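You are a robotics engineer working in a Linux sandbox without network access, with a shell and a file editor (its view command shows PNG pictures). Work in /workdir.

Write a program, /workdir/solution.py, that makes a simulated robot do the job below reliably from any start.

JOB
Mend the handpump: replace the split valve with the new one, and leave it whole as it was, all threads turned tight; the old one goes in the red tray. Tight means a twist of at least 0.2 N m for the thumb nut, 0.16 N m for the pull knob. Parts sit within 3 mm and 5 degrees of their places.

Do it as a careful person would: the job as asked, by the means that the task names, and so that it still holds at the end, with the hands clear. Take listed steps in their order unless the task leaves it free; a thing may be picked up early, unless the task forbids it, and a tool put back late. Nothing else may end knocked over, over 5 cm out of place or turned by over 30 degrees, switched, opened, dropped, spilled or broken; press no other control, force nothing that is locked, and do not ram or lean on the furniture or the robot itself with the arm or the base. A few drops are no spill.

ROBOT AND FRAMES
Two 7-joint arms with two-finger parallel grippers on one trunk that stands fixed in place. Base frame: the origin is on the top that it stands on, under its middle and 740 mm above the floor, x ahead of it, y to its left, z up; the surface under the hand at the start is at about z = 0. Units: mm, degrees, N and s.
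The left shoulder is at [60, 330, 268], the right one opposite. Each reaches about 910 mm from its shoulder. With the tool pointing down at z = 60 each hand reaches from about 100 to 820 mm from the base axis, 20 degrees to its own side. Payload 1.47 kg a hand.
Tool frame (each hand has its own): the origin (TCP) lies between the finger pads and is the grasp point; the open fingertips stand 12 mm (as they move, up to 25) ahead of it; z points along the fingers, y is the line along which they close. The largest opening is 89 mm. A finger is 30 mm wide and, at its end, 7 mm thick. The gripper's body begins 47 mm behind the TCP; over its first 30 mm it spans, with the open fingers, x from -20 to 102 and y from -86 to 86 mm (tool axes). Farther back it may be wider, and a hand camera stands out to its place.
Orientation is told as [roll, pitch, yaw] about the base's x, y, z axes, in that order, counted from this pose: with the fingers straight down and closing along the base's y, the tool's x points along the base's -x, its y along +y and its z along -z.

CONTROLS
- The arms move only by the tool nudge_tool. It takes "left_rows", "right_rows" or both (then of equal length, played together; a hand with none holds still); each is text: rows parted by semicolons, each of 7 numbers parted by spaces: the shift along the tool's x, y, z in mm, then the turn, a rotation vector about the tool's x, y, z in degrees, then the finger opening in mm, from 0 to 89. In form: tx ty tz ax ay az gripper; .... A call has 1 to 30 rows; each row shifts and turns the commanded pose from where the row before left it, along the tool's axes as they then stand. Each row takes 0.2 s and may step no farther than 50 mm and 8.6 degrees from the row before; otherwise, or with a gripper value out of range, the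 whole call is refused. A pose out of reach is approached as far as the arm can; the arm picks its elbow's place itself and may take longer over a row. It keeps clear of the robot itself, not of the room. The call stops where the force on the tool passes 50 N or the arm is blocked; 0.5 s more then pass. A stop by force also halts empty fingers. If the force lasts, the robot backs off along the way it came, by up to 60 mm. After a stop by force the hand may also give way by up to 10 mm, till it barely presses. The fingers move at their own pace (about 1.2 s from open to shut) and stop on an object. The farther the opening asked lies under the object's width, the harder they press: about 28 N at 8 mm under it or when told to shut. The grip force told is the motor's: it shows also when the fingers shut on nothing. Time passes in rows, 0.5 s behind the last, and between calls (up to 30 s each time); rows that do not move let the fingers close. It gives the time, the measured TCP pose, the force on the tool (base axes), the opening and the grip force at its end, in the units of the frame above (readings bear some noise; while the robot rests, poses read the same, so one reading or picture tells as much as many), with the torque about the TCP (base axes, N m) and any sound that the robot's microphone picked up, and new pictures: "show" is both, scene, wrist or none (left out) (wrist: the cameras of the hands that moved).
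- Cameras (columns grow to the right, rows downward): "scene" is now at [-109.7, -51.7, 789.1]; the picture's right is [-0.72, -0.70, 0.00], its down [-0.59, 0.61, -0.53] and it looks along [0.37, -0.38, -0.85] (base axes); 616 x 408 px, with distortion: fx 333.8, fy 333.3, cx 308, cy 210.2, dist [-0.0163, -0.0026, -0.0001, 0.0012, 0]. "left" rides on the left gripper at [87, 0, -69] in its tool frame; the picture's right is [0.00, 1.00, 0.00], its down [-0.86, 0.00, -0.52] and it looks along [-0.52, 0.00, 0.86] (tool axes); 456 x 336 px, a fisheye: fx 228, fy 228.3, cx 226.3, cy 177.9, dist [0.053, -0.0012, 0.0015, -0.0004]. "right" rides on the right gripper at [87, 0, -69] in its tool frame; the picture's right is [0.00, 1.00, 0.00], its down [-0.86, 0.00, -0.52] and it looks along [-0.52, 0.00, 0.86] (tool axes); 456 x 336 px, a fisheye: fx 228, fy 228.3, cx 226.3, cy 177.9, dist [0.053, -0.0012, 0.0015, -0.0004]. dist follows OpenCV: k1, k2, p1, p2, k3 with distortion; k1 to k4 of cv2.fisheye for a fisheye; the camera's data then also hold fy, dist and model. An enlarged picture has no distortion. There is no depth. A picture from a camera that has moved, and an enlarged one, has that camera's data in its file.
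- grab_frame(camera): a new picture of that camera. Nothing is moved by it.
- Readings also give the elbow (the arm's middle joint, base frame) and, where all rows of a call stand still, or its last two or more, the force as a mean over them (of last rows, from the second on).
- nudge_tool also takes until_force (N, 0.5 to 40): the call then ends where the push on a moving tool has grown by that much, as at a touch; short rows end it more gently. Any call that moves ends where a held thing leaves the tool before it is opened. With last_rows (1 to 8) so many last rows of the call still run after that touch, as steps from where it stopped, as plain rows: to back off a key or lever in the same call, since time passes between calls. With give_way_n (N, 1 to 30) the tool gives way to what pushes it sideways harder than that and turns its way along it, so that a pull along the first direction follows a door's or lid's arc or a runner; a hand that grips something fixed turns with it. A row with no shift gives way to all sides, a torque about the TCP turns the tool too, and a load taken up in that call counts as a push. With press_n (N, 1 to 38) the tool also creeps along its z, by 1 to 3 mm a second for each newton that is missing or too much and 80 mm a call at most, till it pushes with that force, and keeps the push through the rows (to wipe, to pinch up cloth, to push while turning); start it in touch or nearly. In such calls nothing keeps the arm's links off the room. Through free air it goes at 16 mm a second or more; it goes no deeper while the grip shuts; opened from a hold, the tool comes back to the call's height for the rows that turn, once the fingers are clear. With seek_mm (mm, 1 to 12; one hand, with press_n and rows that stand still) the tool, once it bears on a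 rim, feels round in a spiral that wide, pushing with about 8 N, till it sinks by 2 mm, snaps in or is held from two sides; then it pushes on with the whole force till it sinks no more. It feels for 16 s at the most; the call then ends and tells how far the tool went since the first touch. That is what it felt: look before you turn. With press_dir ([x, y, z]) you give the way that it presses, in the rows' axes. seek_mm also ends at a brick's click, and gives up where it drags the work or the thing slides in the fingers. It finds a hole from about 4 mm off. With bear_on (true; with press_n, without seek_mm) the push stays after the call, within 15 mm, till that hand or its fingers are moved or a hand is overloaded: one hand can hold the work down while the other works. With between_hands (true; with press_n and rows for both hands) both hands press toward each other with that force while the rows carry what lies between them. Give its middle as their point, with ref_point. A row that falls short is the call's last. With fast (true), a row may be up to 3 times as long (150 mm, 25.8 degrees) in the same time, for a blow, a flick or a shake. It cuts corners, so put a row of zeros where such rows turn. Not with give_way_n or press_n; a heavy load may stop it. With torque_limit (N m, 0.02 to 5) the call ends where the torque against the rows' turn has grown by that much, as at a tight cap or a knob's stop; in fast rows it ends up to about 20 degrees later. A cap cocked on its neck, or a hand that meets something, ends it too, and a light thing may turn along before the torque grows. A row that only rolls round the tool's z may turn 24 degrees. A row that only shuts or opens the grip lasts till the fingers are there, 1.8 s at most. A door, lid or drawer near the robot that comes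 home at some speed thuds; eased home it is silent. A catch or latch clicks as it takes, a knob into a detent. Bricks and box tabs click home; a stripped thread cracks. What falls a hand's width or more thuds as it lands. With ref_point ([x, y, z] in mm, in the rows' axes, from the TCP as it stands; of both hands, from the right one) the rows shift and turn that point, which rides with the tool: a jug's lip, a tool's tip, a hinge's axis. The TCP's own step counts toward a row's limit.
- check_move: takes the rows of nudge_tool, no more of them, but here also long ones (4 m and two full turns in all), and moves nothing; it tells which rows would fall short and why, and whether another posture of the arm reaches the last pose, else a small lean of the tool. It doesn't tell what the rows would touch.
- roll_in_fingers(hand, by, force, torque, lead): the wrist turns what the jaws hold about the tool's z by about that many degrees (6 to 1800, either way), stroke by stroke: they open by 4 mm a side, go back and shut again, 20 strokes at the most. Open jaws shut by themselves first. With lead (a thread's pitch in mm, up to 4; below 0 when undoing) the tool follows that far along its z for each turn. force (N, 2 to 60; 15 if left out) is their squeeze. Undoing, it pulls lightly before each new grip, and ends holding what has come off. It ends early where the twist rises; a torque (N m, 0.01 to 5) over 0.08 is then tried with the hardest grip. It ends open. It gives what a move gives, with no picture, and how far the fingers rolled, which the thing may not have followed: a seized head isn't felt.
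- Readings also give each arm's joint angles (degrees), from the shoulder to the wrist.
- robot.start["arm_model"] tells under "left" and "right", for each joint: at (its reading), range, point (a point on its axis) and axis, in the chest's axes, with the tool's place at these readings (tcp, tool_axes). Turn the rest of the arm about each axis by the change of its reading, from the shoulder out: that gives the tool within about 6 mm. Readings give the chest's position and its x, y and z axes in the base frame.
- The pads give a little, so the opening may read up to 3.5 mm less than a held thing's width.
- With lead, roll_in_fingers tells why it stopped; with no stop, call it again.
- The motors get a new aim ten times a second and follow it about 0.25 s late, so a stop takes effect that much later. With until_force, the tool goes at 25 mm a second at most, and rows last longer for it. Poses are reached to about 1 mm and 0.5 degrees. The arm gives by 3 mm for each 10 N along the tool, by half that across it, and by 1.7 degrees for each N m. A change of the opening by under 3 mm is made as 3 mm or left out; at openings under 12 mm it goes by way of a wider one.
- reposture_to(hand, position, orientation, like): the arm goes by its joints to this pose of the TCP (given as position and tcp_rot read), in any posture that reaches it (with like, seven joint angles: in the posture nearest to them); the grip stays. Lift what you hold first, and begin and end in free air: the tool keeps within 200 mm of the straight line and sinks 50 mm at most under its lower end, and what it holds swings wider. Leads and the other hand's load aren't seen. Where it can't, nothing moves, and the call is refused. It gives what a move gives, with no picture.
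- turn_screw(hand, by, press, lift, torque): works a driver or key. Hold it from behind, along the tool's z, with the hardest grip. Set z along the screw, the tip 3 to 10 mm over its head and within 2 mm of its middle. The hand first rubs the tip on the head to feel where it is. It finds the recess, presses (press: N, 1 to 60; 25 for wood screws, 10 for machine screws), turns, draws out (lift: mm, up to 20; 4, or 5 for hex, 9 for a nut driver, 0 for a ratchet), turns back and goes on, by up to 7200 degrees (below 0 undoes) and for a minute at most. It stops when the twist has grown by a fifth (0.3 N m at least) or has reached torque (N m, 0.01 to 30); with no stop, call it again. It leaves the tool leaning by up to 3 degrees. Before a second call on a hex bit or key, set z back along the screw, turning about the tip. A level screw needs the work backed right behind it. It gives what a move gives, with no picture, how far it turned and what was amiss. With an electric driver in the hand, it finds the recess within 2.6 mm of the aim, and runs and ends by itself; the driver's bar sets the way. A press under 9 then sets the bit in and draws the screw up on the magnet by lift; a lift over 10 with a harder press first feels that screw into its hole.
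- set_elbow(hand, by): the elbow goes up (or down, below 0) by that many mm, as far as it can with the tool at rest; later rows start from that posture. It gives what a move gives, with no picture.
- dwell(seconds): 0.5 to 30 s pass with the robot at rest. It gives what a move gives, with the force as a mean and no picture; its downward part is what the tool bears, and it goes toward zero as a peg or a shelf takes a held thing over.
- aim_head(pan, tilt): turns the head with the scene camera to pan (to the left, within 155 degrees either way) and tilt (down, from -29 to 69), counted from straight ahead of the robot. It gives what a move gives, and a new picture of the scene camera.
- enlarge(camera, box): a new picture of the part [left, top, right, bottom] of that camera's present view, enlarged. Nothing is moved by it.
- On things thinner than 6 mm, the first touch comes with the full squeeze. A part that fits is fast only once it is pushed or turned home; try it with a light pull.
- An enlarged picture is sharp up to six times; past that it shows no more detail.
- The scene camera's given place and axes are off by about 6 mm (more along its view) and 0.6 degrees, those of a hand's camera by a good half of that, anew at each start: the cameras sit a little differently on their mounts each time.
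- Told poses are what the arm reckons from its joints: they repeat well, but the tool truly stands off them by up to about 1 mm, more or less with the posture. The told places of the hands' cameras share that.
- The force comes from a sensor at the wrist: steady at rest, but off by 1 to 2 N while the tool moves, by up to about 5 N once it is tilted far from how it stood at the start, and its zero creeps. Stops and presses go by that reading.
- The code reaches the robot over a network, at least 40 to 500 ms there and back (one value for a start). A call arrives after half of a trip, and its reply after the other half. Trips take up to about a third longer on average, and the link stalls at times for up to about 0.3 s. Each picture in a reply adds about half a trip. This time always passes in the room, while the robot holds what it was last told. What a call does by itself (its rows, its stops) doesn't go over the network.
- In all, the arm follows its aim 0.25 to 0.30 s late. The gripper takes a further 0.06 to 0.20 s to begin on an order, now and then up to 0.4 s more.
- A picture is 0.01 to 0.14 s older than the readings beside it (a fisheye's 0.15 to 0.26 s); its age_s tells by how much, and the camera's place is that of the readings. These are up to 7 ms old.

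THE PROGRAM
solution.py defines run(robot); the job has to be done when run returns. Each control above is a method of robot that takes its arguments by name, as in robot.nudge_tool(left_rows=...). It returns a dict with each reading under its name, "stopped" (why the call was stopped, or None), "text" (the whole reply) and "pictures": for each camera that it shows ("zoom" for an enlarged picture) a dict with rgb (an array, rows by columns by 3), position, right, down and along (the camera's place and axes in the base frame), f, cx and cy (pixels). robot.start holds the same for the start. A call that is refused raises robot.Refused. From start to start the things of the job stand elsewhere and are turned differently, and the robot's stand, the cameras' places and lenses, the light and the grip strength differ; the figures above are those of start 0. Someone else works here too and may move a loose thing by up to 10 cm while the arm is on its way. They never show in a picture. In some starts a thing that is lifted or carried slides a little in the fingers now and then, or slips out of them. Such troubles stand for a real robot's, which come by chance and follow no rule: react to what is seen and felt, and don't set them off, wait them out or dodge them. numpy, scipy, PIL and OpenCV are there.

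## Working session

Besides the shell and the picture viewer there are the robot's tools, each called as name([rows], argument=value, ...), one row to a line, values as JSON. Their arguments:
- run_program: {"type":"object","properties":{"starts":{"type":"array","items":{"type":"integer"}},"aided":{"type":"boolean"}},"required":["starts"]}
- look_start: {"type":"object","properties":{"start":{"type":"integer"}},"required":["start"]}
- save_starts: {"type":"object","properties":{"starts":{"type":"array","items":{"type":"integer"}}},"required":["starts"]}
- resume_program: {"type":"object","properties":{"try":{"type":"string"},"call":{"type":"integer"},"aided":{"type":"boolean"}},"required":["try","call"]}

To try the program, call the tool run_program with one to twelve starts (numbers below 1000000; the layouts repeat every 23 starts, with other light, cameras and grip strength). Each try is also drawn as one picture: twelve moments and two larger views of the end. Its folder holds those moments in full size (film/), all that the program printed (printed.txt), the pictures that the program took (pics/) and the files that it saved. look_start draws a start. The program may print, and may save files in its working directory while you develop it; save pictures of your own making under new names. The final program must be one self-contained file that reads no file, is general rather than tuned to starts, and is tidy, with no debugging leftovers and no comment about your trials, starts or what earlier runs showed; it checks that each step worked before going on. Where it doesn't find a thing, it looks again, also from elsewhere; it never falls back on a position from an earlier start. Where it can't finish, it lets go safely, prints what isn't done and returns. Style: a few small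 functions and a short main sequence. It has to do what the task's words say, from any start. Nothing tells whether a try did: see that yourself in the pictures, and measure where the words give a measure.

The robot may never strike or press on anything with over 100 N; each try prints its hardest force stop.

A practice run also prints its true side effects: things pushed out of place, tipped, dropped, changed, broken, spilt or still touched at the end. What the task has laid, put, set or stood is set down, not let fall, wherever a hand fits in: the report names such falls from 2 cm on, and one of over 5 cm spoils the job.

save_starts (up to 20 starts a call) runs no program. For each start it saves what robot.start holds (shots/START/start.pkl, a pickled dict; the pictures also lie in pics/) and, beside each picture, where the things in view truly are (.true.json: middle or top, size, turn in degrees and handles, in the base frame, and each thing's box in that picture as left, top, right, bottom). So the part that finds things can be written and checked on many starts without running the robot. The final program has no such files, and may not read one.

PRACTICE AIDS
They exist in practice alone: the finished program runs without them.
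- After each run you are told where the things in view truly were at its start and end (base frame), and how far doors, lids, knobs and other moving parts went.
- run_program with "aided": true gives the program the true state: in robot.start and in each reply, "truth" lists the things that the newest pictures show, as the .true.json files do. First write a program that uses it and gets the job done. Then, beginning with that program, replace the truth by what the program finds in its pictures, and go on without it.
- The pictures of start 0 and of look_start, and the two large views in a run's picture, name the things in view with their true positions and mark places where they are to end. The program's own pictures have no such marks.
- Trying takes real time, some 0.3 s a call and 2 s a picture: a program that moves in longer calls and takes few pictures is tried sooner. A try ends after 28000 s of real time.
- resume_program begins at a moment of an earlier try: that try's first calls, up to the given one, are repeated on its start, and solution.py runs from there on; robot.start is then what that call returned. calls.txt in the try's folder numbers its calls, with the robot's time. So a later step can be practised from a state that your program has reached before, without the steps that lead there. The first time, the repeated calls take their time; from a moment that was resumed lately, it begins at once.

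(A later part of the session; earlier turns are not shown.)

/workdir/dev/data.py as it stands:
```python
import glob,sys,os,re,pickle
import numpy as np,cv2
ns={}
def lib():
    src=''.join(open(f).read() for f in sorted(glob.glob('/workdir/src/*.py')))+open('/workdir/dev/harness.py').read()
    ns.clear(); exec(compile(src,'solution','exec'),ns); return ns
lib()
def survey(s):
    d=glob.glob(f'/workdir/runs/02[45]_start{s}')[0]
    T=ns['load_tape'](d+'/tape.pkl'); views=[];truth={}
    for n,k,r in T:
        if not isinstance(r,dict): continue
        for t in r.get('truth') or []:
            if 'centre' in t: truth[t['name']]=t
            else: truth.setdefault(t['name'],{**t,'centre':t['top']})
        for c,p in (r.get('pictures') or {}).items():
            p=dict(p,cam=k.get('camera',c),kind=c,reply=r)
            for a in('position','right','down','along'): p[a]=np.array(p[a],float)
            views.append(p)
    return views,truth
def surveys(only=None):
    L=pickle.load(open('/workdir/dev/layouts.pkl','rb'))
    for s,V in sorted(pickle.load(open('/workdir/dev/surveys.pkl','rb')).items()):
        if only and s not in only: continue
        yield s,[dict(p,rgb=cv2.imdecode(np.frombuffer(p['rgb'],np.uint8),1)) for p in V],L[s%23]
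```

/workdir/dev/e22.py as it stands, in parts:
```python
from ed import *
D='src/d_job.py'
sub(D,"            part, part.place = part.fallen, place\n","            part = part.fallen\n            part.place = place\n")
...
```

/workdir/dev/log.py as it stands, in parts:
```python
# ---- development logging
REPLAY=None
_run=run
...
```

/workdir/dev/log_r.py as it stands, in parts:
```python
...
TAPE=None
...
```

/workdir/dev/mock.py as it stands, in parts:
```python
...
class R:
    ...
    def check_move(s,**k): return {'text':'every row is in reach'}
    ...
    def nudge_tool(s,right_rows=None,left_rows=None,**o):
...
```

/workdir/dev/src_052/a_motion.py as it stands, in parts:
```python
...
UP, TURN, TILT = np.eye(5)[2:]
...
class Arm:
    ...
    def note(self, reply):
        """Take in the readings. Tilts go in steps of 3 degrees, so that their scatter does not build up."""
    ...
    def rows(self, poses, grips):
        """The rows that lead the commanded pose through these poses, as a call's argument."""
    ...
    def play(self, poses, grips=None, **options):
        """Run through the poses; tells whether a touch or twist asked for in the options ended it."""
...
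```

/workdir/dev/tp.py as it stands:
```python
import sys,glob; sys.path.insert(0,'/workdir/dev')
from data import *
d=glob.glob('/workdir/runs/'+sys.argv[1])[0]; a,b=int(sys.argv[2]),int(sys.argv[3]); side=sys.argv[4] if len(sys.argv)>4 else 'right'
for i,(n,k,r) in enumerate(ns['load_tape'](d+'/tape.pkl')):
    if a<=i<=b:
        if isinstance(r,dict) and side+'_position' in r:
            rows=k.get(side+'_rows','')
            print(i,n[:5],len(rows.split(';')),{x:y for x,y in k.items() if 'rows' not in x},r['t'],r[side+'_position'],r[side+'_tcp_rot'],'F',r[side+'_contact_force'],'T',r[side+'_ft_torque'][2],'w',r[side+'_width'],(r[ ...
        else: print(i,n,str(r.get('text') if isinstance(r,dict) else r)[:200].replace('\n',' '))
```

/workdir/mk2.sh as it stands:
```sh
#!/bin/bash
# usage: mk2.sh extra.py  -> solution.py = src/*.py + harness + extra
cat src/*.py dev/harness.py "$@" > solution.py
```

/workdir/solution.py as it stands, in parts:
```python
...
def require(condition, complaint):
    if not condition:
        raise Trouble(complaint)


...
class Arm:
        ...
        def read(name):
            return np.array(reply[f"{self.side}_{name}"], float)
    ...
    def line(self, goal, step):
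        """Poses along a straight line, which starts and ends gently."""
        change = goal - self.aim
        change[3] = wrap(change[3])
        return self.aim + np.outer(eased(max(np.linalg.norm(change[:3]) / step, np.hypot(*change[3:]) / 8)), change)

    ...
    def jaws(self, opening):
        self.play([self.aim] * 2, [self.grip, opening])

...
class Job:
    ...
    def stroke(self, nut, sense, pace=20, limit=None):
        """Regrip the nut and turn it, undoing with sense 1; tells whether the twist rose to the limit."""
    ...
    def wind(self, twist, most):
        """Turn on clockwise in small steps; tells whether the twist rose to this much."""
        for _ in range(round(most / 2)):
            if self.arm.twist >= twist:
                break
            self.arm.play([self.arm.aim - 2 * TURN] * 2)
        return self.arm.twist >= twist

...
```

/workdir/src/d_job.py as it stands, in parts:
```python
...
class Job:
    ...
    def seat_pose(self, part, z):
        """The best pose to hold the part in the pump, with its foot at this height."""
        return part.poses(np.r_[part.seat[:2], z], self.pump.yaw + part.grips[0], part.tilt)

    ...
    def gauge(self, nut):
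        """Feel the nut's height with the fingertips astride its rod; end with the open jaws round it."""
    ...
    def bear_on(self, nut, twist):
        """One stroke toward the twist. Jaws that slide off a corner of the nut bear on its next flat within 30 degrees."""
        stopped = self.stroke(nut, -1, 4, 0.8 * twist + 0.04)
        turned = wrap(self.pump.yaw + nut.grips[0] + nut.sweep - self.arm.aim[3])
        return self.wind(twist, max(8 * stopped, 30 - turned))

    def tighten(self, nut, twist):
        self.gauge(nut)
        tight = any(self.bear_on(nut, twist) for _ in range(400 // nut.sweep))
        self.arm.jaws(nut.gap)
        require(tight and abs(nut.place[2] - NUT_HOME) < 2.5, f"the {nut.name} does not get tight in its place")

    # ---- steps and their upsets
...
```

```bash
cd /workdir; cat >> dev/log_r.py <<'E'
_bo=Job.bear_on
Job.bear_on=lambda s,n,t: _bo(s,n,t) if len(TAPE.log)>1120 else (s.stroke(n,-1,4,0.8*t+0.04) and s.wind(t,8))
E
./mk2.sh dev/log_r.py; mkdir -p /tmp/rp; cd /tmp/rp; timeout 550 python3 - <<'E'
ns={}
exec(compile(open('/workdir/solution.py').read(),'s','exec'),ns)
class R:
    Refused=KeyError
    def __getattr__(s,n): raise SystemExit('live call reached: '+n+' at %d'%len(ns['TAPE'].log))
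ns['run'](R())
E
tail -3 log.txt
```

```text
put in the new valve: the valve is held the wrong way round
2540.2 #1111  travel [  26.9 -213.5  204.1 -107.    -3. ] J [ 96. -82.   4. 169.   5.  95.  24.]
2551.3 #1117   feel 184.1 3 True 188.5 F [-0.2  0.   0.1]
2556.7 #1120  gauge second thumb nut 0.1 188.2live call reached: nudge_tool at 1121
```

resume_program(try="053_start247", call=1120)

```text
start 247: the program ran to its end; ended at 3277 s after 404 calls; force stops 0; side effects: none; picture: runs/054_start247/film.png
truly, at the start (base frame, mm): new valve middle [180.0, -224.0, 10.0], turned -152.0 degrees; pump barrel middle [64.0, -177.0, 62.0], turned 45.0 degrees; spout head middle [79.0, -192.0, 111.0], turned 45.0 degrees; guide plate middle [64.0, -177.0, 151.0], turned 45.0 degrees; thumb nut middle [27.0, -214.0, 155.0], turned 45.0 degrees; thumb nut middle [100.0, -140.0, 155.0], turned 45.0 degrees; pull knob middle [64.0, -177.0, 197.0], turned 45.0 degrees; red tray top [185.0, -52.0, 4.0], turned 148.0 degrees; red tray middle [185.0, -52.0, 12.0], turned 148.0 degrees
truly, at the end (base frame, mm): new valve middle [64.0, -176.0, 34.0], turned 47.0 degrees; pump barrel middle [64.0, -176.0, 62.0], turned 45.0 degrees; spout head middle [79.0, -192.0, 111.0], turned 45.0 degrees; guide plate middle [63.0, -176.0, 151.0], turned 45.0 degrees; thumb nut middle [27.0, -214.0, 155.0], turned 73.0 degrees; thumb nut middle [100.0, -140.0, 155.0], turned 61.0 degrees; pull knob middle [64.0, -176.0, 197.0], turned 45.0 degrees; split valve middle [184.0, -52.0, 14.0], turned 27.0 degrees; red tray top [185.0, -52.0, 4.0], turned 148.0 degrees; leaflet middle [-266.0, -147.0, 133.0], turned 34.0 degrees
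put in the new valve: the valve is held the wrong way round
try the second nut again: the second thumb nut does not get tight in its place
The pump is mended.
sim 3276 real 2013 calls 1525
```

```bash
cd /workdir; awk '/#1120 /{f=1} f' runs/054_start247/log.txt | cut -c1-150 | head -150
```

```text
2556.7 #1120  gauge second thumb nut 0.1 188.2
2564.5 #1122   stroke -1 147.1 yaw 11 F [-0.6 -0.3 -0.2] T -0.1 w 25.2 STOP
2585.7 #1137  wind (0.3, 29) False 0.28 -124.9 F [-0.4  0.   0.5]
2590.9 #1139   stroke -1 147.1 yaw 12 F [-0.1  0.  -0.5] T -0.13 w 25.2 STOP
2612.3 #1154  wind (0.3, 30) False 0.23 -124.6 F [ 0.   0.1 -0.1]
2617.2 #1156   stroke -1 147.1 yaw 11 F [-0.4  0.2 -0.4] T -0.12 w 25.2 STOP
2638.4 #1171  wind (0.3, 29) False 0.28 -125.2 F [-0.5  0.4  0.3]
2643.6 #1173   stroke -1 147.1 yaw 11 F [-0.8  0.3 -0.5] T -0.12 w 25.2 STOP
2665.2 #1188  wind (0.3, 29) False 0.23 -125.2 F [-0.5  0.6 -0.5]
2671.8 #1190   stroke -1 147.0 yaw -12 F [-0.5  0.5 -0.1] T -0.03 w 24.4 
2676.0 #1193  wind (0.3, 6) False 0.18 -124.6 F [-0.7  0.  -0.5]
2682.2 #1195   stroke -1 146.9 yaw -12 F [-0.9 -0.6  2.5] T -0.03 w 24.4 
2686.4 #1198  wind (0.3, 6) False 0.19 -124.5 F [-1.1  0.  -0.1]
2692.7 #1200   stroke -1 146.8 yaw -12 F [-0.2  0.6  2. ] T -0.02 w 24.4 
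2696.9 #1203  wind (0.3, 6) False 0.19 -124.6 F [-0.2  0.8 -0.1]
2703.4 #1205   stroke -1 146.8 yaw -12 F [-0.1  0.3  2. ] T -0.02 w 24.4 
2707.8 #1208  wind (0.3, 6) False 0.19 -125.0 F [-0.4  0.3  0.4]
2714.3 #1210   stroke -1 146.7 yaw -12 F [-0.3  0.4  2.2] T -0.03 w 24.4 
2718.6 #1213  wind (0.3, 6) False 0.19 -124.8 F [0.2 0.2 2.4]
2725.0 #1215   stroke -1 146.6 yaw -12 F [0.3 0.3 2. ] T -0.04 w 24.4 
2729.3 #1218  wind (0.3, 6) False 0.16 -124.6 F [-0.6  0.6 -0.5]
2735.7 #1220   stroke -1 146.5 yaw -12 F [-0.2  0.5  1.9] T -0.03 w 24.4 
2739.9 #1223  wind (0.3, 6) False 0.18 -124.9 F [-0.5  0.6 -0.7]
2746.5 #1225   stroke -1 146.4 yaw -12 F [-0.4 -0.4  2.2] T -0.03 w 24.4 
2750.6 #1228  wind (0.3, 6) False 0.18 -125.0 F [0.8 0.4 2.4]
2756.6 #1230   stroke -1 146.3 yaw -12 F [0.3 0.4 2.3] T -0.02 w 24.4 
2760.8 #1233  wind (0.3, 6) False 0.17 -125.0 F [0.7 0.4 2.7]
2767.3 #1235   stroke -1 146.3 yaw -12 F [0.1 0.2 2.3] T -0.03 w 24.4 
2771.6 #1238  wind (0.3, 6) False 0.12 -124.8 F [-1.3 -0.1 -0.2]
2777.8 #1240   stroke -1 146.2 yaw -12 F [1.2 0.8 2.5] T -0.02 w 24.4 
2782.2 #1243  wind (0.3, 6) False 0.2 -125.1 F [0.5 0.9 2.6]
2788.4 #1245   stroke -1 146.1 yaw -12 F [-0.1  0.6  2.2] T -0.02 w 24.4 
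2792.6 #1248  wind (0.3, 6) False 0.19 -125.1 F [0.6 0.8 2.4]
2798.9 #1250   stroke -1 146.0 yaw -13 F [-0.8  0.6  2.2] T -0.03 w 24.4 
2803.2 #1253  wind (0.3, 6) False 0.18 -125.2 F [-0.8  0.7 -0.5]
2809.4 #1255   stroke -1 145.9 yaw -12 F [0.  0.5 2.1] T -0.02 w 24.4 
2813.8 #1258  wind (0.3, 6) False 0.14 -125.1 F [-0.4  0.2  0. ]
2820.3 #1260   stroke -1 145.8 yaw -13 F [-0.2  0.3  2.3] T -0.02 w 24.4 
2824.5 #1263  wind (0.3, 6) False 0.21 -125.2 F [0.4 0.6 2.4]
2831.2 #1265   stroke -1 145.7 yaw -13 F [0.5 0.6 2. ] T -0.07 w 24.4 
2835.4 #1268  wind (0.3, 6) False 0.2 -125.2 F [0.8 0.6 2.4]
2842.2 #1270   stroke -1 145.7 yaw -12 F [0.1 0.8 1.9] T -0.01 w 24.4 
2846.5 #1273  wind (0.3, 6) False 0.18 -125.4 F [0.6 0.4 2.3]
2851.6 #1275   stroke -1 145.7 yaw 10 F [-0.4  0.1 -0.3] T -0.07 w 25.2 STOP
2871.2 #1289  wind (0.3, 28) False 0.06 -124.3 F [-0.4  0.8 -0.4]
2877.5 #1291   stroke -1 145.6 yaw -12 F [0.6 0.7 2.2] T 0.01 w 24.4 
2881.8 #1294  wind (0.3, 6) False 0.1 -124.5 F [ 0.1  0.4 -0.3]
2888.1 #1296   stroke -1 145.5 yaw -12 F [0.4 0.6 2.3] T 0.0 w 24.4 
2892.4 #1299  wind (0.3, 6) False 0.1 -124.6 F [-0.1  0.7 -0.1]
2898.7 #1301   stroke -1 145.4 yaw -12 F [0.  0.9 2.1] T -0.01 w 24.4 
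2903.0 #1304  wind (0.3, 6) False 0.08 -124.5 F [-0.1  0.9 -0.5]
2909.5 #1306   stroke -1 145.3 yaw -12 F [-1.5 -0.3  0.3] T -0.01 w 24.4 
2913.7 #1309  wind (0.3, 6) False 0.09 -124.5 F [-0.5  0.7 -0.6]
2918.7 #1311   stroke -1 145.3 yaw 11 F [-0.6  0.2 -0.3] T -0.08 w 25.2 STOP
2938.8 #1325  wind (0.3, 29) False -0.13 -124.0 F [ 0.   0.6 -0.2]
2944.0 #1327   stroke -1 145.3 yaw 11 F [-1.1  0.3 -0.2] T -0.05 w 25.2 STOP
2965.3 #1342  wind (0.3, 29) False 0.15 -125.5 F [-0.2  0.9 -0.2]
2972.2 #1344   stroke -1 145.2 yaw -12 F [-0.5 -0.5  2.5] T -0.01 w 24.4 
2976.6 #1347  wind (0.3, 6) False 0.08 -124.9 F [-0.3  1.  -0.3]
2981.9 #1349   stroke -1 145.2 yaw 10 F [-0.2  0.3 -0.4] T -0.09 w 25.2 STOP
3001.6 #1363  wind (0.3, 28) False -0.07 -124.7 F [0.3 1.1 0.1]
3006.8 #1365   stroke -1 145.2 yaw 13 F [-0.6  0.7 -0.2] T -0.06 w 24.8 STOP
3028.0 #1380  wind (0.3, 31) False -0.08 -124.4 F [-0.8  0.8 -0.3]
3034.6 #1382   stroke -1 145.1 yaw -12 F [0.3 0.8 2.1] T 0.01 w 24.4 
3038.8 #1385  wind (0.3, 6) False -0.14 -125.1 F [-0.4  0.9 -0.2]
3044.2 #1387   stroke -1 145.1 yaw 11 F [-0.5  0.1 -0.3] T -0.04 w 25.2 STOP
3065.4 #1402  wind (0.3, 29) False -0.11 -125.7 F [-0.2  1.1 -0.1]
3085.2 #1412   feel 184.1 3 True 188.6 F [-0.3  0.6 -0.1]
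3090.8 #1415  gauge second thumb nut 0.3 188.2
3097.0 #1417   stroke -1 147.2 yaw -12 F [ 1.9  3.5 -0.2] T -0.01 w 24.4 
3101.2 #1420  wind (0.3, 6) False -0.12 -125.2 F [-0.2  1.4 -0.6]
3107.6 #1422   stroke -1 147.1 yaw -12 F [0.3 0.9 2.2] T 0.03 w 24.4 
3111.8 #1425  wind (0.3, 6) False -0.05 -124.9 F [-0.6  1.1 -0.4]
3117.0 #1427   stroke -1 147.1 yaw 12 F [-0.7  1.1 -0.7] T -0.07 w 24.8 STOP
3138.2 #1442  wind (0.3, 30) False -0.1 -125.1 F [-0.3  1.3 -0.6]
3143.5 #1444   stroke -1 147.1 yaw 11 F [-0.2  0.4 -0.3] T -0.06 w 25.2 STOP
3163.3 #1458  wind (0.3, 29) False -0.05 -123.9 F [-0.7  1.1 -0.3]
3168.8 #1460   stroke -1 147.1 yaw 10 F [ 0.1  0.1 -0.7] T -0.08 w 25.2 STOP
3188.3 #1474  wind (0.3, 28) False -0.05 -125.1 F [-1.   1.4 -0.6]
3193.5 #1476   stroke -1 147.1 yaw 11 F [-0.3  0.6 -0.4] T -0.05 w 24.8 STOP
3214.8 #1491  wind (0.3, 29) False -0.06 -125.6 F [-0.7  1.1 -0.4]
3221.0 #1493   stroke -1 147.0 yaw -12 F [-0.6  1.2 -0.6] T -0.04 w 24.8 
3225.3 #1496  wind (0.3, 6) False -0.07 -125.0 F [-0.4  0.9 -0.4]
3231.7 #1498   stroke -1 147.0 yaw -12 F [0.4 0.7 2.4] T 0.04 w 24.8 
3235.9 #1501  wind (0.3, 6) False -0.06 -125.2 F [0.5 0.7 2.4]
3241.1 #1503   stroke -1 146.9 yaw 10 F [-0.3  0.7 -0.6] T -0.06 w 24.8 STOP
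3261.0 #1517  wind (0.3, 28) False -0.05 -125.1 F [-0.8  0.9 -0.3]
3266.3 #1519   stroke -1 146.9 yaw 11 F [-0.4  0.9 -0.4] T -0.05 w 24.8 STOP
3267.8 #1520  wind (0.3, 29) True 0.31 -96.9 F [-0.1  1.1 -0.5]
```

```bash
cd /workdir; python3 dev/tp.py 054_start247 1121 1200 right | cut -c1-170 | awk '{print}' | sed 's/stopped in row/STOP/;s/(right hand).*//' ; python3 dev/tp.py 054_start247 1474 1522 right | cut -c1-170 | sed 's/stopped in row/STOP/;s/(right hand).*//'
```

```text
1121 nudge 8 {} 2563.3 [27.1, -213.8, 178.6] [-0.3, -2.8, -95.3] F [0.4, 0.1, -0.5] T 0.09 w 25.2 
1122 nudge 6 {'torque_limit': np.float64(0.16999999999999998)} 2564.5 [27.1, -213.8, 178.5] [-0.2, -2.8, -95.7] F [-0.6, -0.3, -0.2] T -0.12 w 25.2 STOP 2 (righ
1123 nudge 2 {} 2566.0 [27.1, -213.7, 178.5] [-0.2, -2.8, -97.0] F [-0.1, 0.3, -0.4] T 0.16 w 25.2 
1124 nudge 2 {} 2567.4 [27.0, -213.7, 178.5] [-0.1, -2.9, -99.2] F [-0.8, 0.1, -0.3] T 0.19 w 25.2 
1125 nudge 2 {} 2568.8 [27.0, -213.7, 178.4] [-0.1, -2.9, -101.0] F [-0.7, 0.4, -0.5] T 0.15 w 25.2 
1126 nudge 2 {} 2570.2 [27.0, -213.7, 178.4] [-0.1, -2.9, -103.1] F [-0.5, 0.4, -0.3] T 0.12 w 25.2 
1127 nudge 2 {} 2571.6 [27.0, -213.8, 178.4] [-0.1, -2.9, -105.2] F [-0.1, 0.4, -0.4] T 0.09 w 25.2 
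1128 nudge 2 {} 2573.1 [27.0, -213.7, 178.4] [-0.2, -2.9, -107.2] F [-0.6, 0.5, -0.5] T 0.09 w 25.2 
1129 nudge 2 {} 2574.5 [27.0, -213.8, 178.4] [-0.2, -2.9, -109.2] F [-0.6, -0.1, -0.5] T 0.02 w 25.2 
1130 nudge 2 {} 2575.8 [27.0, -213.8, 178.4] [-0.2, -2.9, -111.5] F [-0.5, 0.0, -0.3] T -0.04 w 24.8 
1131 nudge 2 {} 2577.3 [27.0, -213.8, 178.4] [-0.2, -2.9, -113.5] F [-0.9, 0.6, -0.6] T -0.02 w 24.8 
1132 nudge 2 {} 2578.7 [27.0, -213.8, 178.4] [-0.2, -3.0, -115.3] F [-0.8, 0.3, -0.5] T -0.02 w 24.4 
1133 nudge 2 {} 2580.1 [27.0, -213.8, 178.4] [-0.2, -3.0, -117.5] F [-0.6, 0.3, -0.4] T -0.06 w 24.4 
1134 nudge 2 {} 2581.6 [27.0, -213.7, 178.4] [-0.2, -3.1, -119.5] F [-0.1, 0.4, -0.5] T -0.11 w 24.0 
1135 nudge 2 {} 2582.9 [27.1, -213.7, 178.4] [-0.2, -3.1, -121.4] F [-0.3, 0.6, -0.5] T -0.09 w 23.6 
1136 nudge 2 {} 2584.3 [27.0, -213.8, 178.4] [-0.2, -3.1, -123.1] F [-0.8, 0.0, -0.6] T 0.13 w 23.6 
1137 nudge 2 {} 2585.7 [27.0, -213.8, 178.3] [-0.2, -3.1, -124.9] F [-0.4, 0.0, 0.5] T 0.26 w 23.6 
1138 nudge 8 {} 2589.7 [27.0, -213.7, 178.7] [0.0, -2.8, -94.8] F [0.7, 0.0, -0.3] T 0.1 w 25.2 
1139 nudge 6 {'torque_limit': np.float64(0.15999999999999998)} 2590.9 [27.0, -213.7, 178.6] [0.0, -2.8, -95.2] F [-0.1, 0.0, -0.5] T -0.15 w 25.2 STOP 2 (right 
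1140 nudge 2 {} 2592.3 [27.0, -213.6, 178.6] [0.0, -2.8, -96.5] F [-0.1, 0.2, -0.4] T 0.18 w 25.2 
1141 nudge 2 {} 2593.7 [27.0, -213.6, 178.6] [0.0, -2.8, -98.9] F [-0.4, 0.3, -0.6] T 0.16 w 25.2 
1142 nudge 2 {} 2595.1 [27.0, -213.7, 178.5] [-0.1, -2.8, -100.8] F [-0.3, 0.3, -0.5] T 0.13 w 25.2 
1143 nudge 2 {} 2596.5 [27.0, -213.7, 178.5] [-0.1, -2.8, -103.0] F [-0.4, 0.2, -0.3] T 0.07 w 25.2 
1144 nudge 2 {} 2598.0 [27.0, -213.7, 178.5] [-0.1, -2.8, -104.9] F [-0.8, 0.3, -0.6] T 0.07 w 25.2 
1145 nudge 2 {} 2599.4 [27.0, -213.7, 178.5] [-0.1, -2.8, -107.0] F [-0.1, 0.3, -0.4] T 0.0 w 25.2 
1146 nudge 2 {} 2600.9 [27.0, -213.7, 178.5] [0.0, -2.9, -109.1] F [-0.3, 0.4, -0.2] T 0.07 w 25.2 
1147 nudge 2 {} 2602.3 [27.0, -213.6, 178.5] [0.0, -2.9, -111.0] F [-0.2, 0.3, -0.3] T 0.04 w 24.8 
1148 nudge 2 {} 2603.8 [27.0, -213.6, 178.5] [0.0, -2.9, -113.1] F [-0.2, 0.7, -0.6] T -0.01 w 24.8 
1149 nudge 2 {} 2605.2 [27.0, -213.6, 178.5] [0.0, -2.9, -115.1] F [-0.4, 0.2, -0.5] T 0.0 w 24.8 
1150 nudge 2 {} 2606.6 [27.0, -213.7, 178.5] [0.0, -3.0, -117.3] F [0.0, 0.1, -0.4] T -0.06 w 24.4 
1151 nudge 2 {} 2608.0 [27.0, -213.6, 178.4] [0.0, -3.0, -119.2] F [-0.6, 0.3, -0.4] T -0.08 w 24.0 
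1152 nudge 2 {} 2609.5 [27.0, -213.7, 178.4] [-0.1, -3.0, -121.2] F [-1.0, 0.6, -0.4] T -0.08 w 24.0 
1153 nudge 2 {} 2610.8 [27.0, -213.7, 178.4] [-0.1, -3.0, -122.9] F [-0.5, 0.5, -0.4] T 0.06 w 23.6 
1154 nudge 2 {} 2612.3 [27.0, -213.8, 178.4] [-0.1, -3.0, -124.6] F [0.0, 0.1, -0.1] T 0.21 w 23.6 
1155 nudge 8 {} 2615.9 [27.0, -213.5, 178.9] [0.1, -2.7, -95.0] F [-0.4, 0.5, -0.5] T 0.08 w 25.2 
1156 nudge 6 {'torque_limit': np.float64(0.17999999999999997)} 2617.2 [27.0, -213.5, 178.9] [0.1, -2.7, -95.8] F [-0.4, 0.2, -0.4] T -0.14 w 25.2 STOP 2 (right 
1157 nudge 2 {} 2618.6 [27.1, -213.4, 178.8] [-0.1, -3.2, -97.3] F [0.0, 0.4, -0.6] T 0.2 w 25.2 
1158 nudge 2 {} 2619.9 [27.1, -213.4, 178.8] [-0.2, -3.1, -99.4] F [0.1, 0.3, -0.6] T 0.14 w 25.2 
1159 nudge 2 {} 2621.3 [27.1, -213.4, 178.8] [-0.2, -3.1, -101.3] F [0.0, 0.4, -0.4] T 0.09 w 25.2 
1160 nudge 2 {} 2622.8 [27.1, -213.4, 178.8] [-0.2, -3.1, -103.5] F [-0.4, 0.4, -0.4] T 0.07 w 25.2 
1161 nudge 2 {} 2624.2 [27.1, -213.5, 178.8] [-0.2, -3.1, -105.5] F [-0.6, 0.4, -0.5] T 0.11 w 25.2 
1162 nudge 2 {} 2625.7 [27.1, -213.5, 178.7] [-0.1, -2.9, -107.6] F [-0.4, 0.5, -0.7] T 0.08 w 25.2 
1163 nudge 2 {} 2627.0 [27.1, -213.6, 178.7] [-0.1, -3.0, -109.4] F [0.0, 0.6, -0.5] T 0.02 w 25.2 
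1164 nudge 2 {} 2628.4 [27.1, -213.6, 178.7] [-0.2, -3.0, -111.3] F [-0.5, 0.2, -0.6] T -0.01 w 24.8 
1165 nudge 2 {} 2629.9 [27.1, -213.6, 178.7] [-0.2, -3.0, -113.5] F [-0.2, 0.1, -0.3] T 0.0 w 24.8 
1166 nudge 2 {} 2631.3 [27.1, -213.6, 178.7] [-0.2, -3.0, -115.6] F [-0.3, 0.7, -0.5] T -0.04 w 24.4 
1167 nudge 2 {} 2632.7 [27.0, -213.6, 178.7] [-0.1, -3.0, -117.6] F [-0.2, 0.7, 0.0] T -0.03 w 24.4 
1168 nudge 2 {} 2634.2 [27.0, -213.7, 178.7] [-0.1, -3.0, -119.8] F [-0.5, 0.4, -0.5] T -0.13 w 24.0 
1169 nudge 2 {} 2635.6 [27.1, -213.6, 178.7] [-0.1, -3.0, -121.5] F [-0.4, 0.6, -0.5] T -0.12 w 24.0 
1170 nudge 2 {} 2637.0 [27.0, -213.7, 178.7] [-0.1, -3.0, -123.5] F [-0.7, 0.7, -0.7] T 0.1 w 23.6 
1171 nudge 2 {} 2638.4 [26.9, -213.8, 178.6] [-0.1, -3.0, -125.2] F [-0.5, 0.4, 0.3] T 0.26 w 23.6 
1172 nudge 8 {} 2642.3 [27.0, -213.5, 178.4] [0.1, -2.8, -94.7] F [-0.4, 0.5, -0.7] T 0.06 w 25.2 
1173 nudge 6 {'torque_limit': np.float64(0.19999999999999996)} 2643.6 [27.0, -213.4, 178.4] [0.1, -2.8, -95.7] F [-0.8, 0.3, -0.5] T -0.14 w 25.2 STOP 2 (right 
1174 nudge 2 {} 2645.0 [27.0, -213.5, 178.3] [0.1, -2.8, -97.3] F [-0.2, 0.3, -0.4] T 0.19 w 25.2 
1175 nudge 2 {} 2646.4 [27.0, -213.5, 178.3] [0.0, -2.8, -99.1] F [-0.1, 0.6, -0.5] T 0.16 w 25.2 
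1176 nudge 2 {} 2647.8 [27.0, -213.5, 178.3] [0.0, -2.8, -101.2] F [-0.6, 0.6, -0.5] T 0.16 w 25.2 
1177 nudge 2 {} 2649.1 [27.1, -213.5, 178.3] [0.0, -2.8, -103.0] F [-0.4, 0.6, -0.5] T 0.15 w 25.2 
1178 nudge 2 {} 2650.7 [27.1, -213.5, 178.3] [-0.1, -2.8, -105.3] F [-0.1, 0.5, -0.4] T 0.11 w 25.2 
1179 nudge 2 {} 2652.3 [27.1, -213.5, 178.3] [-0.1, -2.9, -107.4] F [-0.6, 0.2, -0.4] T 0.05 w 25.2 
1180 nudge 2 {} 2653.8 [27.1, -213.5, 178.2] [-0.1, -2.9, -109.3] F [-0.6, 0.7, -0.5] T 0.07 w 25.2 
1181 nudge 2 {} 2655.3 [27.1, -213.6, 178.2] [-0.1, -2.9, -111.4] F [-0.5, 0.2, -0.4] T 0.03 w 24.8 
1182 nudge 2 {} 2656.8 [27.1, -213.6, 178.2] [-0.1, -2.9, -113.5] F [-0.2, 0.2, -0.5] T 0.01 w 24.8 
1183 nudge 2 {} 2658.1 [27.1, -213.6, 178.2] [-0.1, -2.9, -115.6] F [-0.5, 0.2, -0.2] T -0.08 w 24.8 
1184 nudge 2 {} 2659.5 [27.1, -213.6, 178.2] [-0.1, -2.9, -117.4] F [-1.0, 0.5, -0.4] T -0.06 w 24.4 
1185 nudge 2 {} 2661.0 [27.1, -213.6, 178.2] [-0.1, -2.9, -119.5] F [-0.4, 0.5, -0.3] T -0.06 w 24.0 
1186 nudge 2 {} 2662.3 [27.1, -213.6, 178.2] [-0.1, -3.0, -121.6] F [-0.5, 0.3, -0.5] T -0.09 w 24.0 
1187 nudge 2 {} 2663.8 [27.0, -213.7, 178.2] [-0.1, -3.0, -123.3] F [-0.3, 0.6, -0.5] T 0.06 w 23.6 
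1188 nudge 2 {} 2665.2 [27.0, -213.7, 178.2] [-0.1, -3.0, -125.2] F [-0.5, 0.6, -0.5] T 0.21 w 23.6 
1189 nudge 8 {} 2669.2 [27.0, -213.4, 178.2] [0.1, -2.8, -94.9] F [1.0, 0.5, -0.5] T 0.01 w 25.2 
1190 nudge 6 {'torque_limit': np.float64(0.24999999999999997)} 2671.8 [27.1, -213.1, 177.6] [-0.1, -3.0, -118.9] F [-0.5, 0.5, -0.1] T -0.05 w 24.4 
1191 nudge 2 {} 2673.2 [27.0, -213.2, 177.6] [-0.1, -3.0, -121.2] F [-0.8, 0.3, -0.3] T -0.09 w 24.0 
1192 nudge 2 {} 2674.6 [27.0, -213.3, 177.6] [-0.1, -3.0, -122.8] F [-0.8, 0.4, -0.6] T -0.05 w 23.6 
1193 nudge 2 {} 2676.0 [27.0, -213.3, 177.6] [-0.1, -3.0, -124.6] F [-0.7, 0.0, -0.5] T 0.16 w 23.6 
1194 nudge 8 {} 2679.6 [26.8, -213.1, 178.5] [0.1, -2.8, -94.9] F [-0.7, 0.7, -0.3] T -0.07 w 25.2 
1195 nudge 6 {'torque_limit': np.float64(0.32999999999999996)} 2682.2 [26.9, -213.3, 177.7] [0.0, -2.9, -119.2] F [-0.9, -0.6, 2.5] T -0.05 w 24.4 
1196 nudge 2 {} 2683.6 [26.9, -213.2, 177.6] [0.0, -2.9, -121.3] F [0.0, 0.2, 2.3] T -0.09 w 24.0 
1197 nudge 2 {} 2685.0 [26.9, -213.3, 177.5] [0.0, -2.9, -123.1] F [0.0, 0.2, 2.4] T -0.03 w 23.6 
1198 nudge 2 {} 2686.4 [26.8, -213.5, 177.5] [0.0, -2.9, -124.5] F [-1.1, 0.0, -0.1] T 0.17 w 23.6 
1199 nudge 8 {} 2690.4 [27.0, -213.3, 178.4] [-0.2, -3.0, -94.9] F [0.2, 0.2, -0.6] T -0.06 w 25.2 
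1200 nudge 6 {'torque_limit': np.float64(0.31999999999999995)} 2692.7 [26.8, -213.6, 177.7] [-0.1, -2.8, -119.0] F [-0.2, 0.6, 2.0] T -0.04 w 24.4 
1474 nudge 2 {} 3188.3 [27.1, -213.1, 178.6] [-0.1, -3.1, -125.1] F [-1.0, 1.4, -0.6] T -0.07 w 24.0 
1475 nudge 8 {} 3192.2 [27.0, -213.1, 178.6] [-0.1, -2.9, -95.0] F [-0.3, 0.8, -0.5] T 0.02 w 24.8 
1476 nudge 6 {'torque_limit': np.float64(0.23999999999999996)} 3193.5 [26.9, -213.1, 178.5] [-0.1, -2.9, -95.6] F [-0.3, 0.6, -0.4] T -0.07 w 24.8 STOP 2 (right
1477 nudge 2 {} 3195.0 [27.0, -213.0, 178.5] [-0.1, -2.9, -97.1] F [0.0, 1.0, -0.7] T 0.23 w 25.2 
1478 nudge 2 {} 3196.4 [27.0, -212.9, 178.6] [-0.1, -2.9, -99.0] F [-0.5, 0.9, -0.8] T 0.25 w 25.2 
1479 nudge 2 {} 3197.8 [27.0, -213.0, 178.6] [-0.1, -2.9, -101.0] F [-0.5, 1.0, -0.6] T 0.21 w 25.2 
1480 nudge 2 {} 3199.2 [27.0, -213.0, 178.6] [-0.2, -2.9, -103.0] F [0.4, 0.8, -0.7] T 0.16 w 25.2 
1481 nudge 2 {} 3200.7 [27.0, -213.0, 178.6] [0.0, -3.1, -105.0] F [-0.3, 0.9, -0.5] T 0.2 w 25.2 
1482 nudge 2 {} 3202.1 [27.0, -213.0, 178.6] [0.0, -3.1, -107.1] F [-0.6, 0.8, -0.7] T 0.14 w 25.2 
1483 nudge 2 {} 3203.5 [27.0, -213.1, 178.6] [0.0, -3.1, -109.2] F [-0.4, 0.7, -0.4] T 0.14 w 25.2 
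1484 nudge 2 {} 3204.9 [27.0, -213.1, 178.6] [0.0, -3.1, -111.2] F [-0.5, 0.9, -0.7] T 0.08 w 25.2 
1485 nudge 2 {} 3206.2 [27.0, -213.1, 178.5] [-0.1, -3.1, -113.4] F [-0.6, 1.1, -0.6] T 0.09 w 25.2 
1486 nudge 2 {} 3207.8 [27.0, -213.1, 178.5] [-0.1, -3.1, -115.5] F [-0.5, 1.1, -0.5] T 0.07 w 25.2 
1487 nudge 2 {} 3209.2 [27.0, -213.1, 178.5] [-0.1, -3.1, -117.5] F [-0.3, 1.2, -0.6] T 0.03 w 24.8 
1488 nudge 2 {} 3210.6 [27.0, -213.2, 178.5] [-0.1, -3.2, -119.6] F [-0.5, 0.8, -0.5] T -0.04 w 24.8 
1489 nudge 2 {} 3212.0 [26.9, -213.3, 178.5] [-0.1, -3.2, -121.4] F [-0.2, 1.1, -0.5] T 0.0 w 24.4 
1490 nudge 2 {} 3213.3 [27.0, -213.3, 178.5] [-0.1, -3.2, -123.3] F [-0.5, 1.1, -0.6] T -0.06 w 24.4 
1491 nudge 2 {} 3214.8 [26.9, -213.3, 178.5] [-0.1, -2.9, -125.6] F [-0.7, 1.1, -0.4] T -0.08 w 24.0 
1492 nudge 8 {} 3218.4 [26.9, -213.2, 178.7] [0.1, -2.8, -95.2] F [0.2, 1.2, -0.8] T -0.02 w 24.8 
1493 nudge 6 {'torque_limit': np.float64(0.27999999999999997)} 3221.0 [26.5, -213.4, 177.9] [0.0, -3.0, -119.0] F [-0.6, 1.2, -0.6] T -0.06 w 24.8 
1494 nudge 2 {} 3222.4 [26.5, -213.5, 177.9] [0.0, -3.0, -121.0] F [-0.6, 0.9, -0.6] T -0.02 w 24.4 
1495 nudge 2 {} 3223.8 [26.5, -213.5, 177.9] [-0.1, -3.1, -123.2] F [-0.3, 0.9, -0.5] T -0.05 w 24.4 
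1496 nudge 2 {} 3225.3 [26.4, -213.6, 177.9] [-0.1, -3.1, -125.0] F [-0.4, 0.9, -0.4] T -0.09 w 24.0 
1497 nudge 8 {} 3229.1 [26.8, -213.3, 178.7] [0.2, -2.8, -95.2] F [0.3, 0.7, -0.8] T -0.01 w 24.8 
1498 nudge 6 {'torque_limit': np.float64(0.26999999999999996)} 3231.7 [27.1, -213.1, 177.8] [0.0, -2.8, -119.0] F [0.4, 0.7, 2.4] T 0.02 w 24.8 
1499 nudge 2 {} 3233.1 [27.0, -213.3, 177.8] [0.0, -2.6, -121.1] F [2.5, 2.7, 2.0] T -0.04 w 24.4 
1500 nudge 2 {} 3234.5 [27.1, -213.2, 177.7] [0.0, -3.0, -123.1] F [-0.2, 0.6, 2.3] T -0.03 w 24.4 
1501 nudge 2 {} 3235.9 [27.1, -213.3, 177.6] [0.0, -3.0, -125.2] F [0.5, 0.7, 2.4] T -0.08 w 24.0 
1502 nudge 8 {} 3239.6 [26.9, -213.5, 178.3] [-0.2, -3.2, -95.0] F [-0.5, 1.3, -0.6] T 0.09 w 24.8 
1503 nudge 6 {'torque_limit': np.float64(0.16999999999999998)} 3241.1 [26.9, -213.4, 178.2] [-0.2, -3.2, -97.0] F [-0.3, 0.7, -0.6] T -0.08 w 24.8 STOP 2 (right
1504 nudge 2 {} 3242.5 [26.8, -213.3, 178.2] [0.1, -2.9, -98.5] F [-0.2, 1.1, -0.5] T 0.25 w 25.2 
1505 nudge 2 {} 3243.9 [26.8, -213.4, 178.2] [0.0, -2.9, -100.5] F [0.3, 1.0, -0.6] T 0.23 w 25.2 
1506 nudge 2 {} 3245.4 [26.9, -213.4, 178.2] [0.0, -2.9, -102.5] F [0.3, 0.9, -0.6] T 0.22 w 25.2 
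1507 nudge 2 {} 3246.8 [26.9, -213.4, 178.1] [-0.1, -2.9, -104.3] F [-0.4, 1.1, -0.4] T 0.19 w 25.2 
1508 nudge 2 {} 3248.2 [26.9, -213.4, 178.1] [-0.1, -2.9, -106.6] F [0.1, 1.0, -0.4] T 0.1 w 25.2 
1509 nudge 2 {} 3249.6 [26.9, -213.5, 178.1] [-0.1, -2.9, -108.5] F [0.2, 0.7, -0.4] T 0.15 w 25.2 
1510 nudge 2 {} 3251.0 [26.9, -213.5, 178.1] [-0.1, -2.9, -110.6] F [-0.9, 0.9, -0.7] T 0.11 w 25.2 
1511 nudge 2 {} 3252.3 [26.9, -213.5, 178.1] [-0.2, -2.9, -112.6] F [0.1, 1.1, -0.5] T 0.04 w 25.2 
1512 nudge 2 {} 3253.8 [27.0, -213.4, 178.1] [-0.2, -3.0, -114.7] F [0.0, 0.7, -0.6] T 0.0 w 25.2 
1513 nudge 2 {} 3255.3 [27.0, -213.4, 178.1] [-0.2, -3.0, -116.8] F [0.3, 0.9, -0.5] T 0.01 w 24.8 
1514 nudge 2 {} 3256.7 [27.0, -213.5, 178.0] [-0.2, -3.1, -118.9] F [-0.5, 0.9, -0.5] T -0.04 w 24.8 
1515 nudge 2 {} 3258.1 [27.0, -213.5, 178.0] [-0.2, -3.1, -120.6] F [-0.4, 1.1, -0.5] T 0.0 w 24.8 
1516 nudge 2 {} 3259.5 [27.0, -213.5, 178.0] [-0.2, -3.1, -122.8] F [-0.5, 1.0, -0.2] T -0.04 w 24.4 
1517 nudge 2 {} 3261.0 [26.9, -213.6, 178.0] [-0.2, -3.1, -125.1] F [-0.8, 0.9, -0.3] T -0.07 w 24.0 
1518 nudge 8 {} 3264.9 [27.0, -213.2, 178.7] [0.2, -2.9, -94.9] F [0.4, 1.0, -0.2] T 0.0 w 24.8 
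1519 nudge 6 {'torque_limit': np.float64(0.25999999999999995)} 3266.3 [27.1, -213.1, 178.6] [0.2, -2.9, -95.6] F [-0.4, 0.9, -0.4] T -0.07 w 24.8 STOP 2 (right 
1520 nudge 2 {} 3267.8 [27.1, -213.1, 178.6] [0.1, -2.9, -96.9] F [-0.1, 1.1, -0.5] T 0.29 w 24.8 
1521 nudge 2 {} 3269.9 [27.1, -213.1, 178.5] [0.1, -2.9, -97.5] F [-0.3, 1.1, -0.6] T -0.02 w 33.2 
1522 nudge 2 {} 3271.5 [27.1, -213.2, 178.5] [0.1, -2.9, -97.5] F [-0.3, 1.0, -0.7] T -0.02 w 43.2 
```

```bash
cd /workdir; cat > dev/x8.py <<'E'
def _probe(s,n,t):
    if len(TAPE.log)<=1120: return s.stroke(n,-1,4,0.8*t+0.04) and s.wind(t,8)
    arm=s.arm; c=s.seat_pose(n,n.place[2])
    print('joints',arm.joints,s.robot.start['arm_model']['right']['range'],arm.base)
    def q():
        ps=[c-k*TURN for k in range(0,61,4)]
        print(s.robot.check_move(**arm.rows(ps,[arm.grip]*len(ps)))['text'])
    q()
    arm.play([c-k*TURN for k in (0,6,12,16)])
    for k in range(18,41,2):
        r=arm.note(s.robot.nudge_tool(**arm.rows([c-k*TURN]*2,[33,33]),until_force=5)); arm.aim=c-k*TURN
        print(k,arm.pose,arm.force,arm.joints,r['stopped'],[l for l in r['text'].split('\n') if 'reach' in l or 'lean' in l or 'short' in l])
        if r['stopped']: break
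    raise SystemExit
Job.bear_on=_probe
E
sed "s#^REPLAY=None#REPLAY=('/workdir/runs/053_start247/tape.pkl',1120)#" dev/log.py > dev/log_r.py; ./mk2.sh dev/log_r.py dev/x8.py
```

```text
(no output)
```

resume_program(try="053_start247", call=1120)

```text
start 247: the program ran to its end; ended at 2579 s after 14 calls; force stops 0; side effects: none; picture: runs/055_start247/film.png
truly, at the start (base frame, mm): new valve middle [180.0, -224.0, 10.0], turned -152.0 degrees; pump barrel middle [64.0, -177.0, 62.0], turned 45.0 degrees; spout head middle [79.0, -192.0, 111.0], turned 45.0 degrees; guide plate middle [64.0, -177.0, 151.0], turned 45.0 degrees; thumb nut middle [27.0, -214.0, 155.0], turned 45.0 degrees; thumb nut middle [100.0, -140.0, 155.0], turned 45.0 degrees; pull knob middle [64.0, -177.0, 197.0], turned 45.0 degrees; red tray top [185.0, -52.0, 4.0], turned 148.0 degrees; red tray middle [185.0, -52.0, 12.0], turned 148.0 degrees
truly, at the end (base frame, mm): pump barrel middle [64.0, -176.0, 62.0], turned 45.0 degrees; spout head middle [79.0, -192.0, 111.0], turned 45.0 degrees; guide plate middle [63.0, -176.0, 151.0], turned 45.0 degrees; thumb nut middle [100.0, -140.0, 155.0], turned 60.0 degrees; pull knob middle [64.0, -176.0, 197.0], turned 45.0 degrees; split valve middle [184.0, -52.0, 14.0], turned 27.0 degrees; red tray top [185.0, -52.0, 4.0], turned 148.0 degrees; red tray middle [185.0, -52.0, 12.0], turned 148.0 degrees; leaflet middle [-266.0, -147.0, 133.0], turned 34.0 degrees; comb frame middle [-279.0, -463.0, 60.0], turned 45.0 degrees; comb frame middle [-304.0, -488.0, 60.0], turned 45.0 degrees
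put in the new valve: the valve is held the wrong way round
joints [ 95.8 -85.2   5.2 174.2   6.5  93.3  23.7] [[-175.0, 175.0], [-116.0, 118.0], [-175.0, 175.0], [-3.0, 181.0], [-175.0, 175.0], [-95.0, 178.0], [-175.0, 175.0]] [  60. -330.]
right hand would fall short: row 11, 12, 13, 14, 15, 16 (row 11: the arm would meet the robot's body; short by 0.0 mm and 4.0 degrees; no clear posture reaches the last pose from here; it does with the tool turned by [-8.0, -13.0, 1.0] degrees about the base axes)
18 [  27.7 -213.6  178.3 -125.2   -3. ] [-0.6  0.2 -0.4] [ 89.1 -86.4   8.4 174.2  10.5  94.4  35.4] None []
20 [  27.7 -213.6  178.3 -127.4   -3. ] [-0.4  0.2 -0.5] [ 89.2 -86.5   8.2 174.2  10.4  94.4  37.5] None []
22 [  27.8 -213.6  178.3 -129.4   -3. ] [-0.3  0.3 -0.5] [ 88.5 -86.7   8.7 174.2  10.9  94.6  38.9] None []
24 [  27.7 -213.6  178.2 -131.2   -3. ] [-0.5  0.2 -0.5] [ 87.8 -86.9   9.  174.3  11.3  94.7  40.1] None []
26 [  27.5 -213.5  178.3 -133.2   -3. ] [-0.5  0.3 -0.6] [ 87.2 -87.1   9.4 174.3  11.8  94.9  41.4] None []
28 [  27.6 -213.5  178.2 -135.5   -3. ] [-0.5  0.4 -0.5] [ 86.4 -87.4   9.9 174.3  12.3  95.1  43. ] None []
30 [  27.6 -213.5  178.2 -137.3   -3. ] [-0.5  0.3 -0.6] [ 85.7 -87.7  10.3 174.3  12.7  95.2  44.2] None []
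32 [  27.5 -213.6  178.1 -139.3   -3. ] [-0.6  0.3 -0.6] [ 85.  -88.   10.7 174.3  13.2  95.4  45.6] None []
34 [  27.4 -213.6  178.1 -141.2   -3. ] [-0.5  0.  -0.6] [ 84.4 -88.2  11.1 174.3  13.7  95.6  46.9] None []
36 [  27.4 -213.6  178.  -142.    -3. ] [-0.4  0.2 -0.5] [ 84.1 -88.3  11.2 174.4  13.8  95.7  47.4] None []
38 [  27.3 -213.6  178.1 -142.    -3. ] [-0.4  0.2 -0.6] [ 84.1 -88.3  11.2 174.4  13.8  95.7  47.4] None []
40 [  27.3 -213.6  178.1 -142.    -3. ] [-0.5  0.2 -0.6] [ 84.1 -88.3  11.2 174.4  13.8  95.7  47.4] None []
```

```bash
cd /workdir; python3 - <<'E'
p='src/d_job.py'; s=open(p).read()
def sub(a,b):
    global s
    assert s.count(a)==1,a
    s=s.replace(a,b)
sub("bear on its next flat within 30 degrees.","bear on its next flat within 45 degrees.")
sub("30 - turned","45 - turned")
sub('''        self.arm.jaws(nut.gap)
        require(tight and''','''        self.arm.jaws(nut.gap)
        self.arm.play(self.arm.line(self.seat_pose(nut, nut.place[2]), 15))
        require(tight and''')
open(p,'w').write(s)
E
cat > dev/x9.py <<'E'
_bo=Job.bear_on
Job.bear_on=lambda s,n,t: _bo(s,n,t) if len(TAPE.log)>1120 else (s.stroke(n,-1,4,0.8*t+0.04) and s.wind(t,8))
_ti=Job.tighten
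def _old(s,nut,twist):
    if len(TAPE.log)>1100: return _ti(s,nut,twist)
    s.gauge(nut); any(s.bear_on(nut,twist) for _ in range(66)); s.arm.jaws(nut.gap)
Job.tighten=_old
E
./mk2.sh dev/log_r.py dev/x9.py; (cd dev; python3 mock.py | tail -2); cd /tmp/rp; timeout 550 python3 - <<'E'
ns={}
exec(compile(open('/workdir/solution.py').read(),'s','exec'),ns)
class R:
    Refused=KeyError
    def __getattr__(s,n): raise SystemExit('live call reached: '+n+' at %d'%len(ns['TAPE'].log))
ns['run'](R())
E
tail -3 log.txt
```

```text
The pump is mended.
485 {'first thumb nut': 147.0, 'second thumb nut': 147.0}
put in the new valve: the valve is held the wrong way round
2540.2 #1111  travel [  26.9 -213.5  204.1 -107.    -3. ] J [ 96. -82.   4. 169.   5.  95.  24.]
2551.3 #1117   feel 184.1 3 True 188.5 F [-0.2  0.   0.1]
2556.7 #1120  gauge second thumb nut 0.1 188.2live call reached: nudge_tool at 1121
```

resume_program(try="053_start247", call=1120)

```text
start 247: the program ran to its end; ended at 2582 s after 11 calls; force stops 0; side effects: none; picture: runs/056_start247/film.png
truly, at the start (base frame, mm): new valve middle [180.0, -224.0, 10.0], turned -152.0 degrees; pump barrel middle [64.0, -177.0, 62.0], turned 45.0 degrees; spout head middle [79.0, -192.0, 111.0], turned 45.0 degrees; guide plate middle [64.0, -177.0, 151.0], turned 45.0 degrees; thumb nut middle [27.0, -214.0, 155.0], turned 45.0 degrees; thumb nut middle [100.0, -140.0, 155.0], turned 45.0 degrees; pull knob middle [64.0, -177.0, 197.0], turned 45.0 degrees; red tray top [185.0, -52.0, 4.0], turned 148.0 degrees; red tray middle [185.0, -52.0, 12.0], turned 148.0 degrees
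truly, at the end (base frame, mm): pump barrel middle [64.0, -176.0, 62.0], turned 45.0 degrees; spout head middle [79.0, -192.0, 111.0], turned 45.0 degrees; guide plate middle [63.0, -176.0, 151.0], turned 45.0 degrees; thumb nut middle [27.0, -214.0, 155.0], turned 78.0 degrees; thumb nut middle [100.0, -140.0, 155.0], turned 60.0 degrees; pull knob middle [64.0, -176.0, 197.0], turned 45.0 degrees; split valve middle [184.0, -52.0, 14.0], turned 27.0 degrees; red tray top [185.0, -52.0, 4.0], turned 148.0 degrees; leaflet middle [-266.0, -147.0, 133.0], turned 34.0 degrees
put in the new valve: the valve is held the wrong way round
The pump is mended.
sim 2582 real 47 calls 1132
```

```bash
cd /workdir; python3 dev/tp.py 056_start247 1120 1140 right | cut -c1-170; tail -4 runs/056_start247/log.txt
```

```text
1120 nudge 6 {'until_force': 6} 2556.7 [26.6, -213.5, 177.8] [-0.3, -2.7, -107.3] F [-0.4, 0.1, -0.6] T -0.03 w 32.8 
1121 nudge 8 {} 2563.1 [27.1, -213.8, 178.6] [-0.3, -2.8, -95.1] F [0.8, 0.1, -0.5] T -0.06 w 25.2 
1122 nudge 6 {'torque_limit': np.float64(0.31999999999999995)} 2565.7 [27.3, -213.2, 177.7] [-0.4, -3.1, -119.7] F [-0.3, 0.2, 2.0] T -0.15 w 24.0 
1123 nudge 2 {} 2567.1 [27.3, -213.2, 177.6] [-0.4, -3.0, -121.4] F [0.5, 0.5, 2.5] T -0.05 w 23.6 
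1124 nudge 2 {} 2568.6 [27.2, -213.3, 177.6] [-0.4, -3.0, -122.9] F [0.4, 0.4, 2.5] T 0.16 w 23.6 
1125 nudge 2 {} 2569.9 [27.2, -213.4, 177.5] [-0.4, -3.0, -124.7] F [-1.2, 0.5, 2.6] T 0.17 w 23.6 
1126 nudge 2 {} 2571.3 [27.1, -213.5, 177.5] [-0.4, -2.9, -126.7] F [-0.5, -0.2, 3.4] T 0.35 w 23.6 
1127 nudge 2 {} 2572.9 [27.2, -213.5, 177.3] [-0.4, -2.9, -127.4] F [-0.5, 0.2, -0.6] T -0.03 w 32.8 
1128 nudge 5 {} 2574.9 [27.1, -213.2, 178.2] [-0.5, -3.1, -107.4] F [-0.3, 0.1, -0.6] T -0.03 w 32.8 
1129 nudge 2 {} 2576.7 [27.2, -213.2, 178.2] [-0.5, -3.0, -107.5] F [-0.2, 0.1, -0.6] T -0.03 w 42.8 
1130 nudge 7 {} 2579.1 [27.4, -213.2, 228.8] [-0.5, -3.0, -107.6] F [-0.3, 0.4, -0.5] T -0.02 w 42.8 
1131 nudge 8 {} 2581.7 [27.8, -213.5, 399.5] [-0.1, -3.0, -107.6] F [-0.3, 0.2, -0.6] T -0.04 w 42.8 
2551.3 #1117   feel 184.1 3 True 188.5 F [-0.2  0.   0.1]
2556.7 #1120  gauge second thumb nut 0.1 188.2
2565.7 #1122   stroke -1 147.0 yaw -13 F [-0.3  0.2  2. ] T -0.13 w 24.0 
2571.3 #1126  wind (0.3, 21) True 0.37 -126.7 F [-0.5 -0.2  3.4]
```

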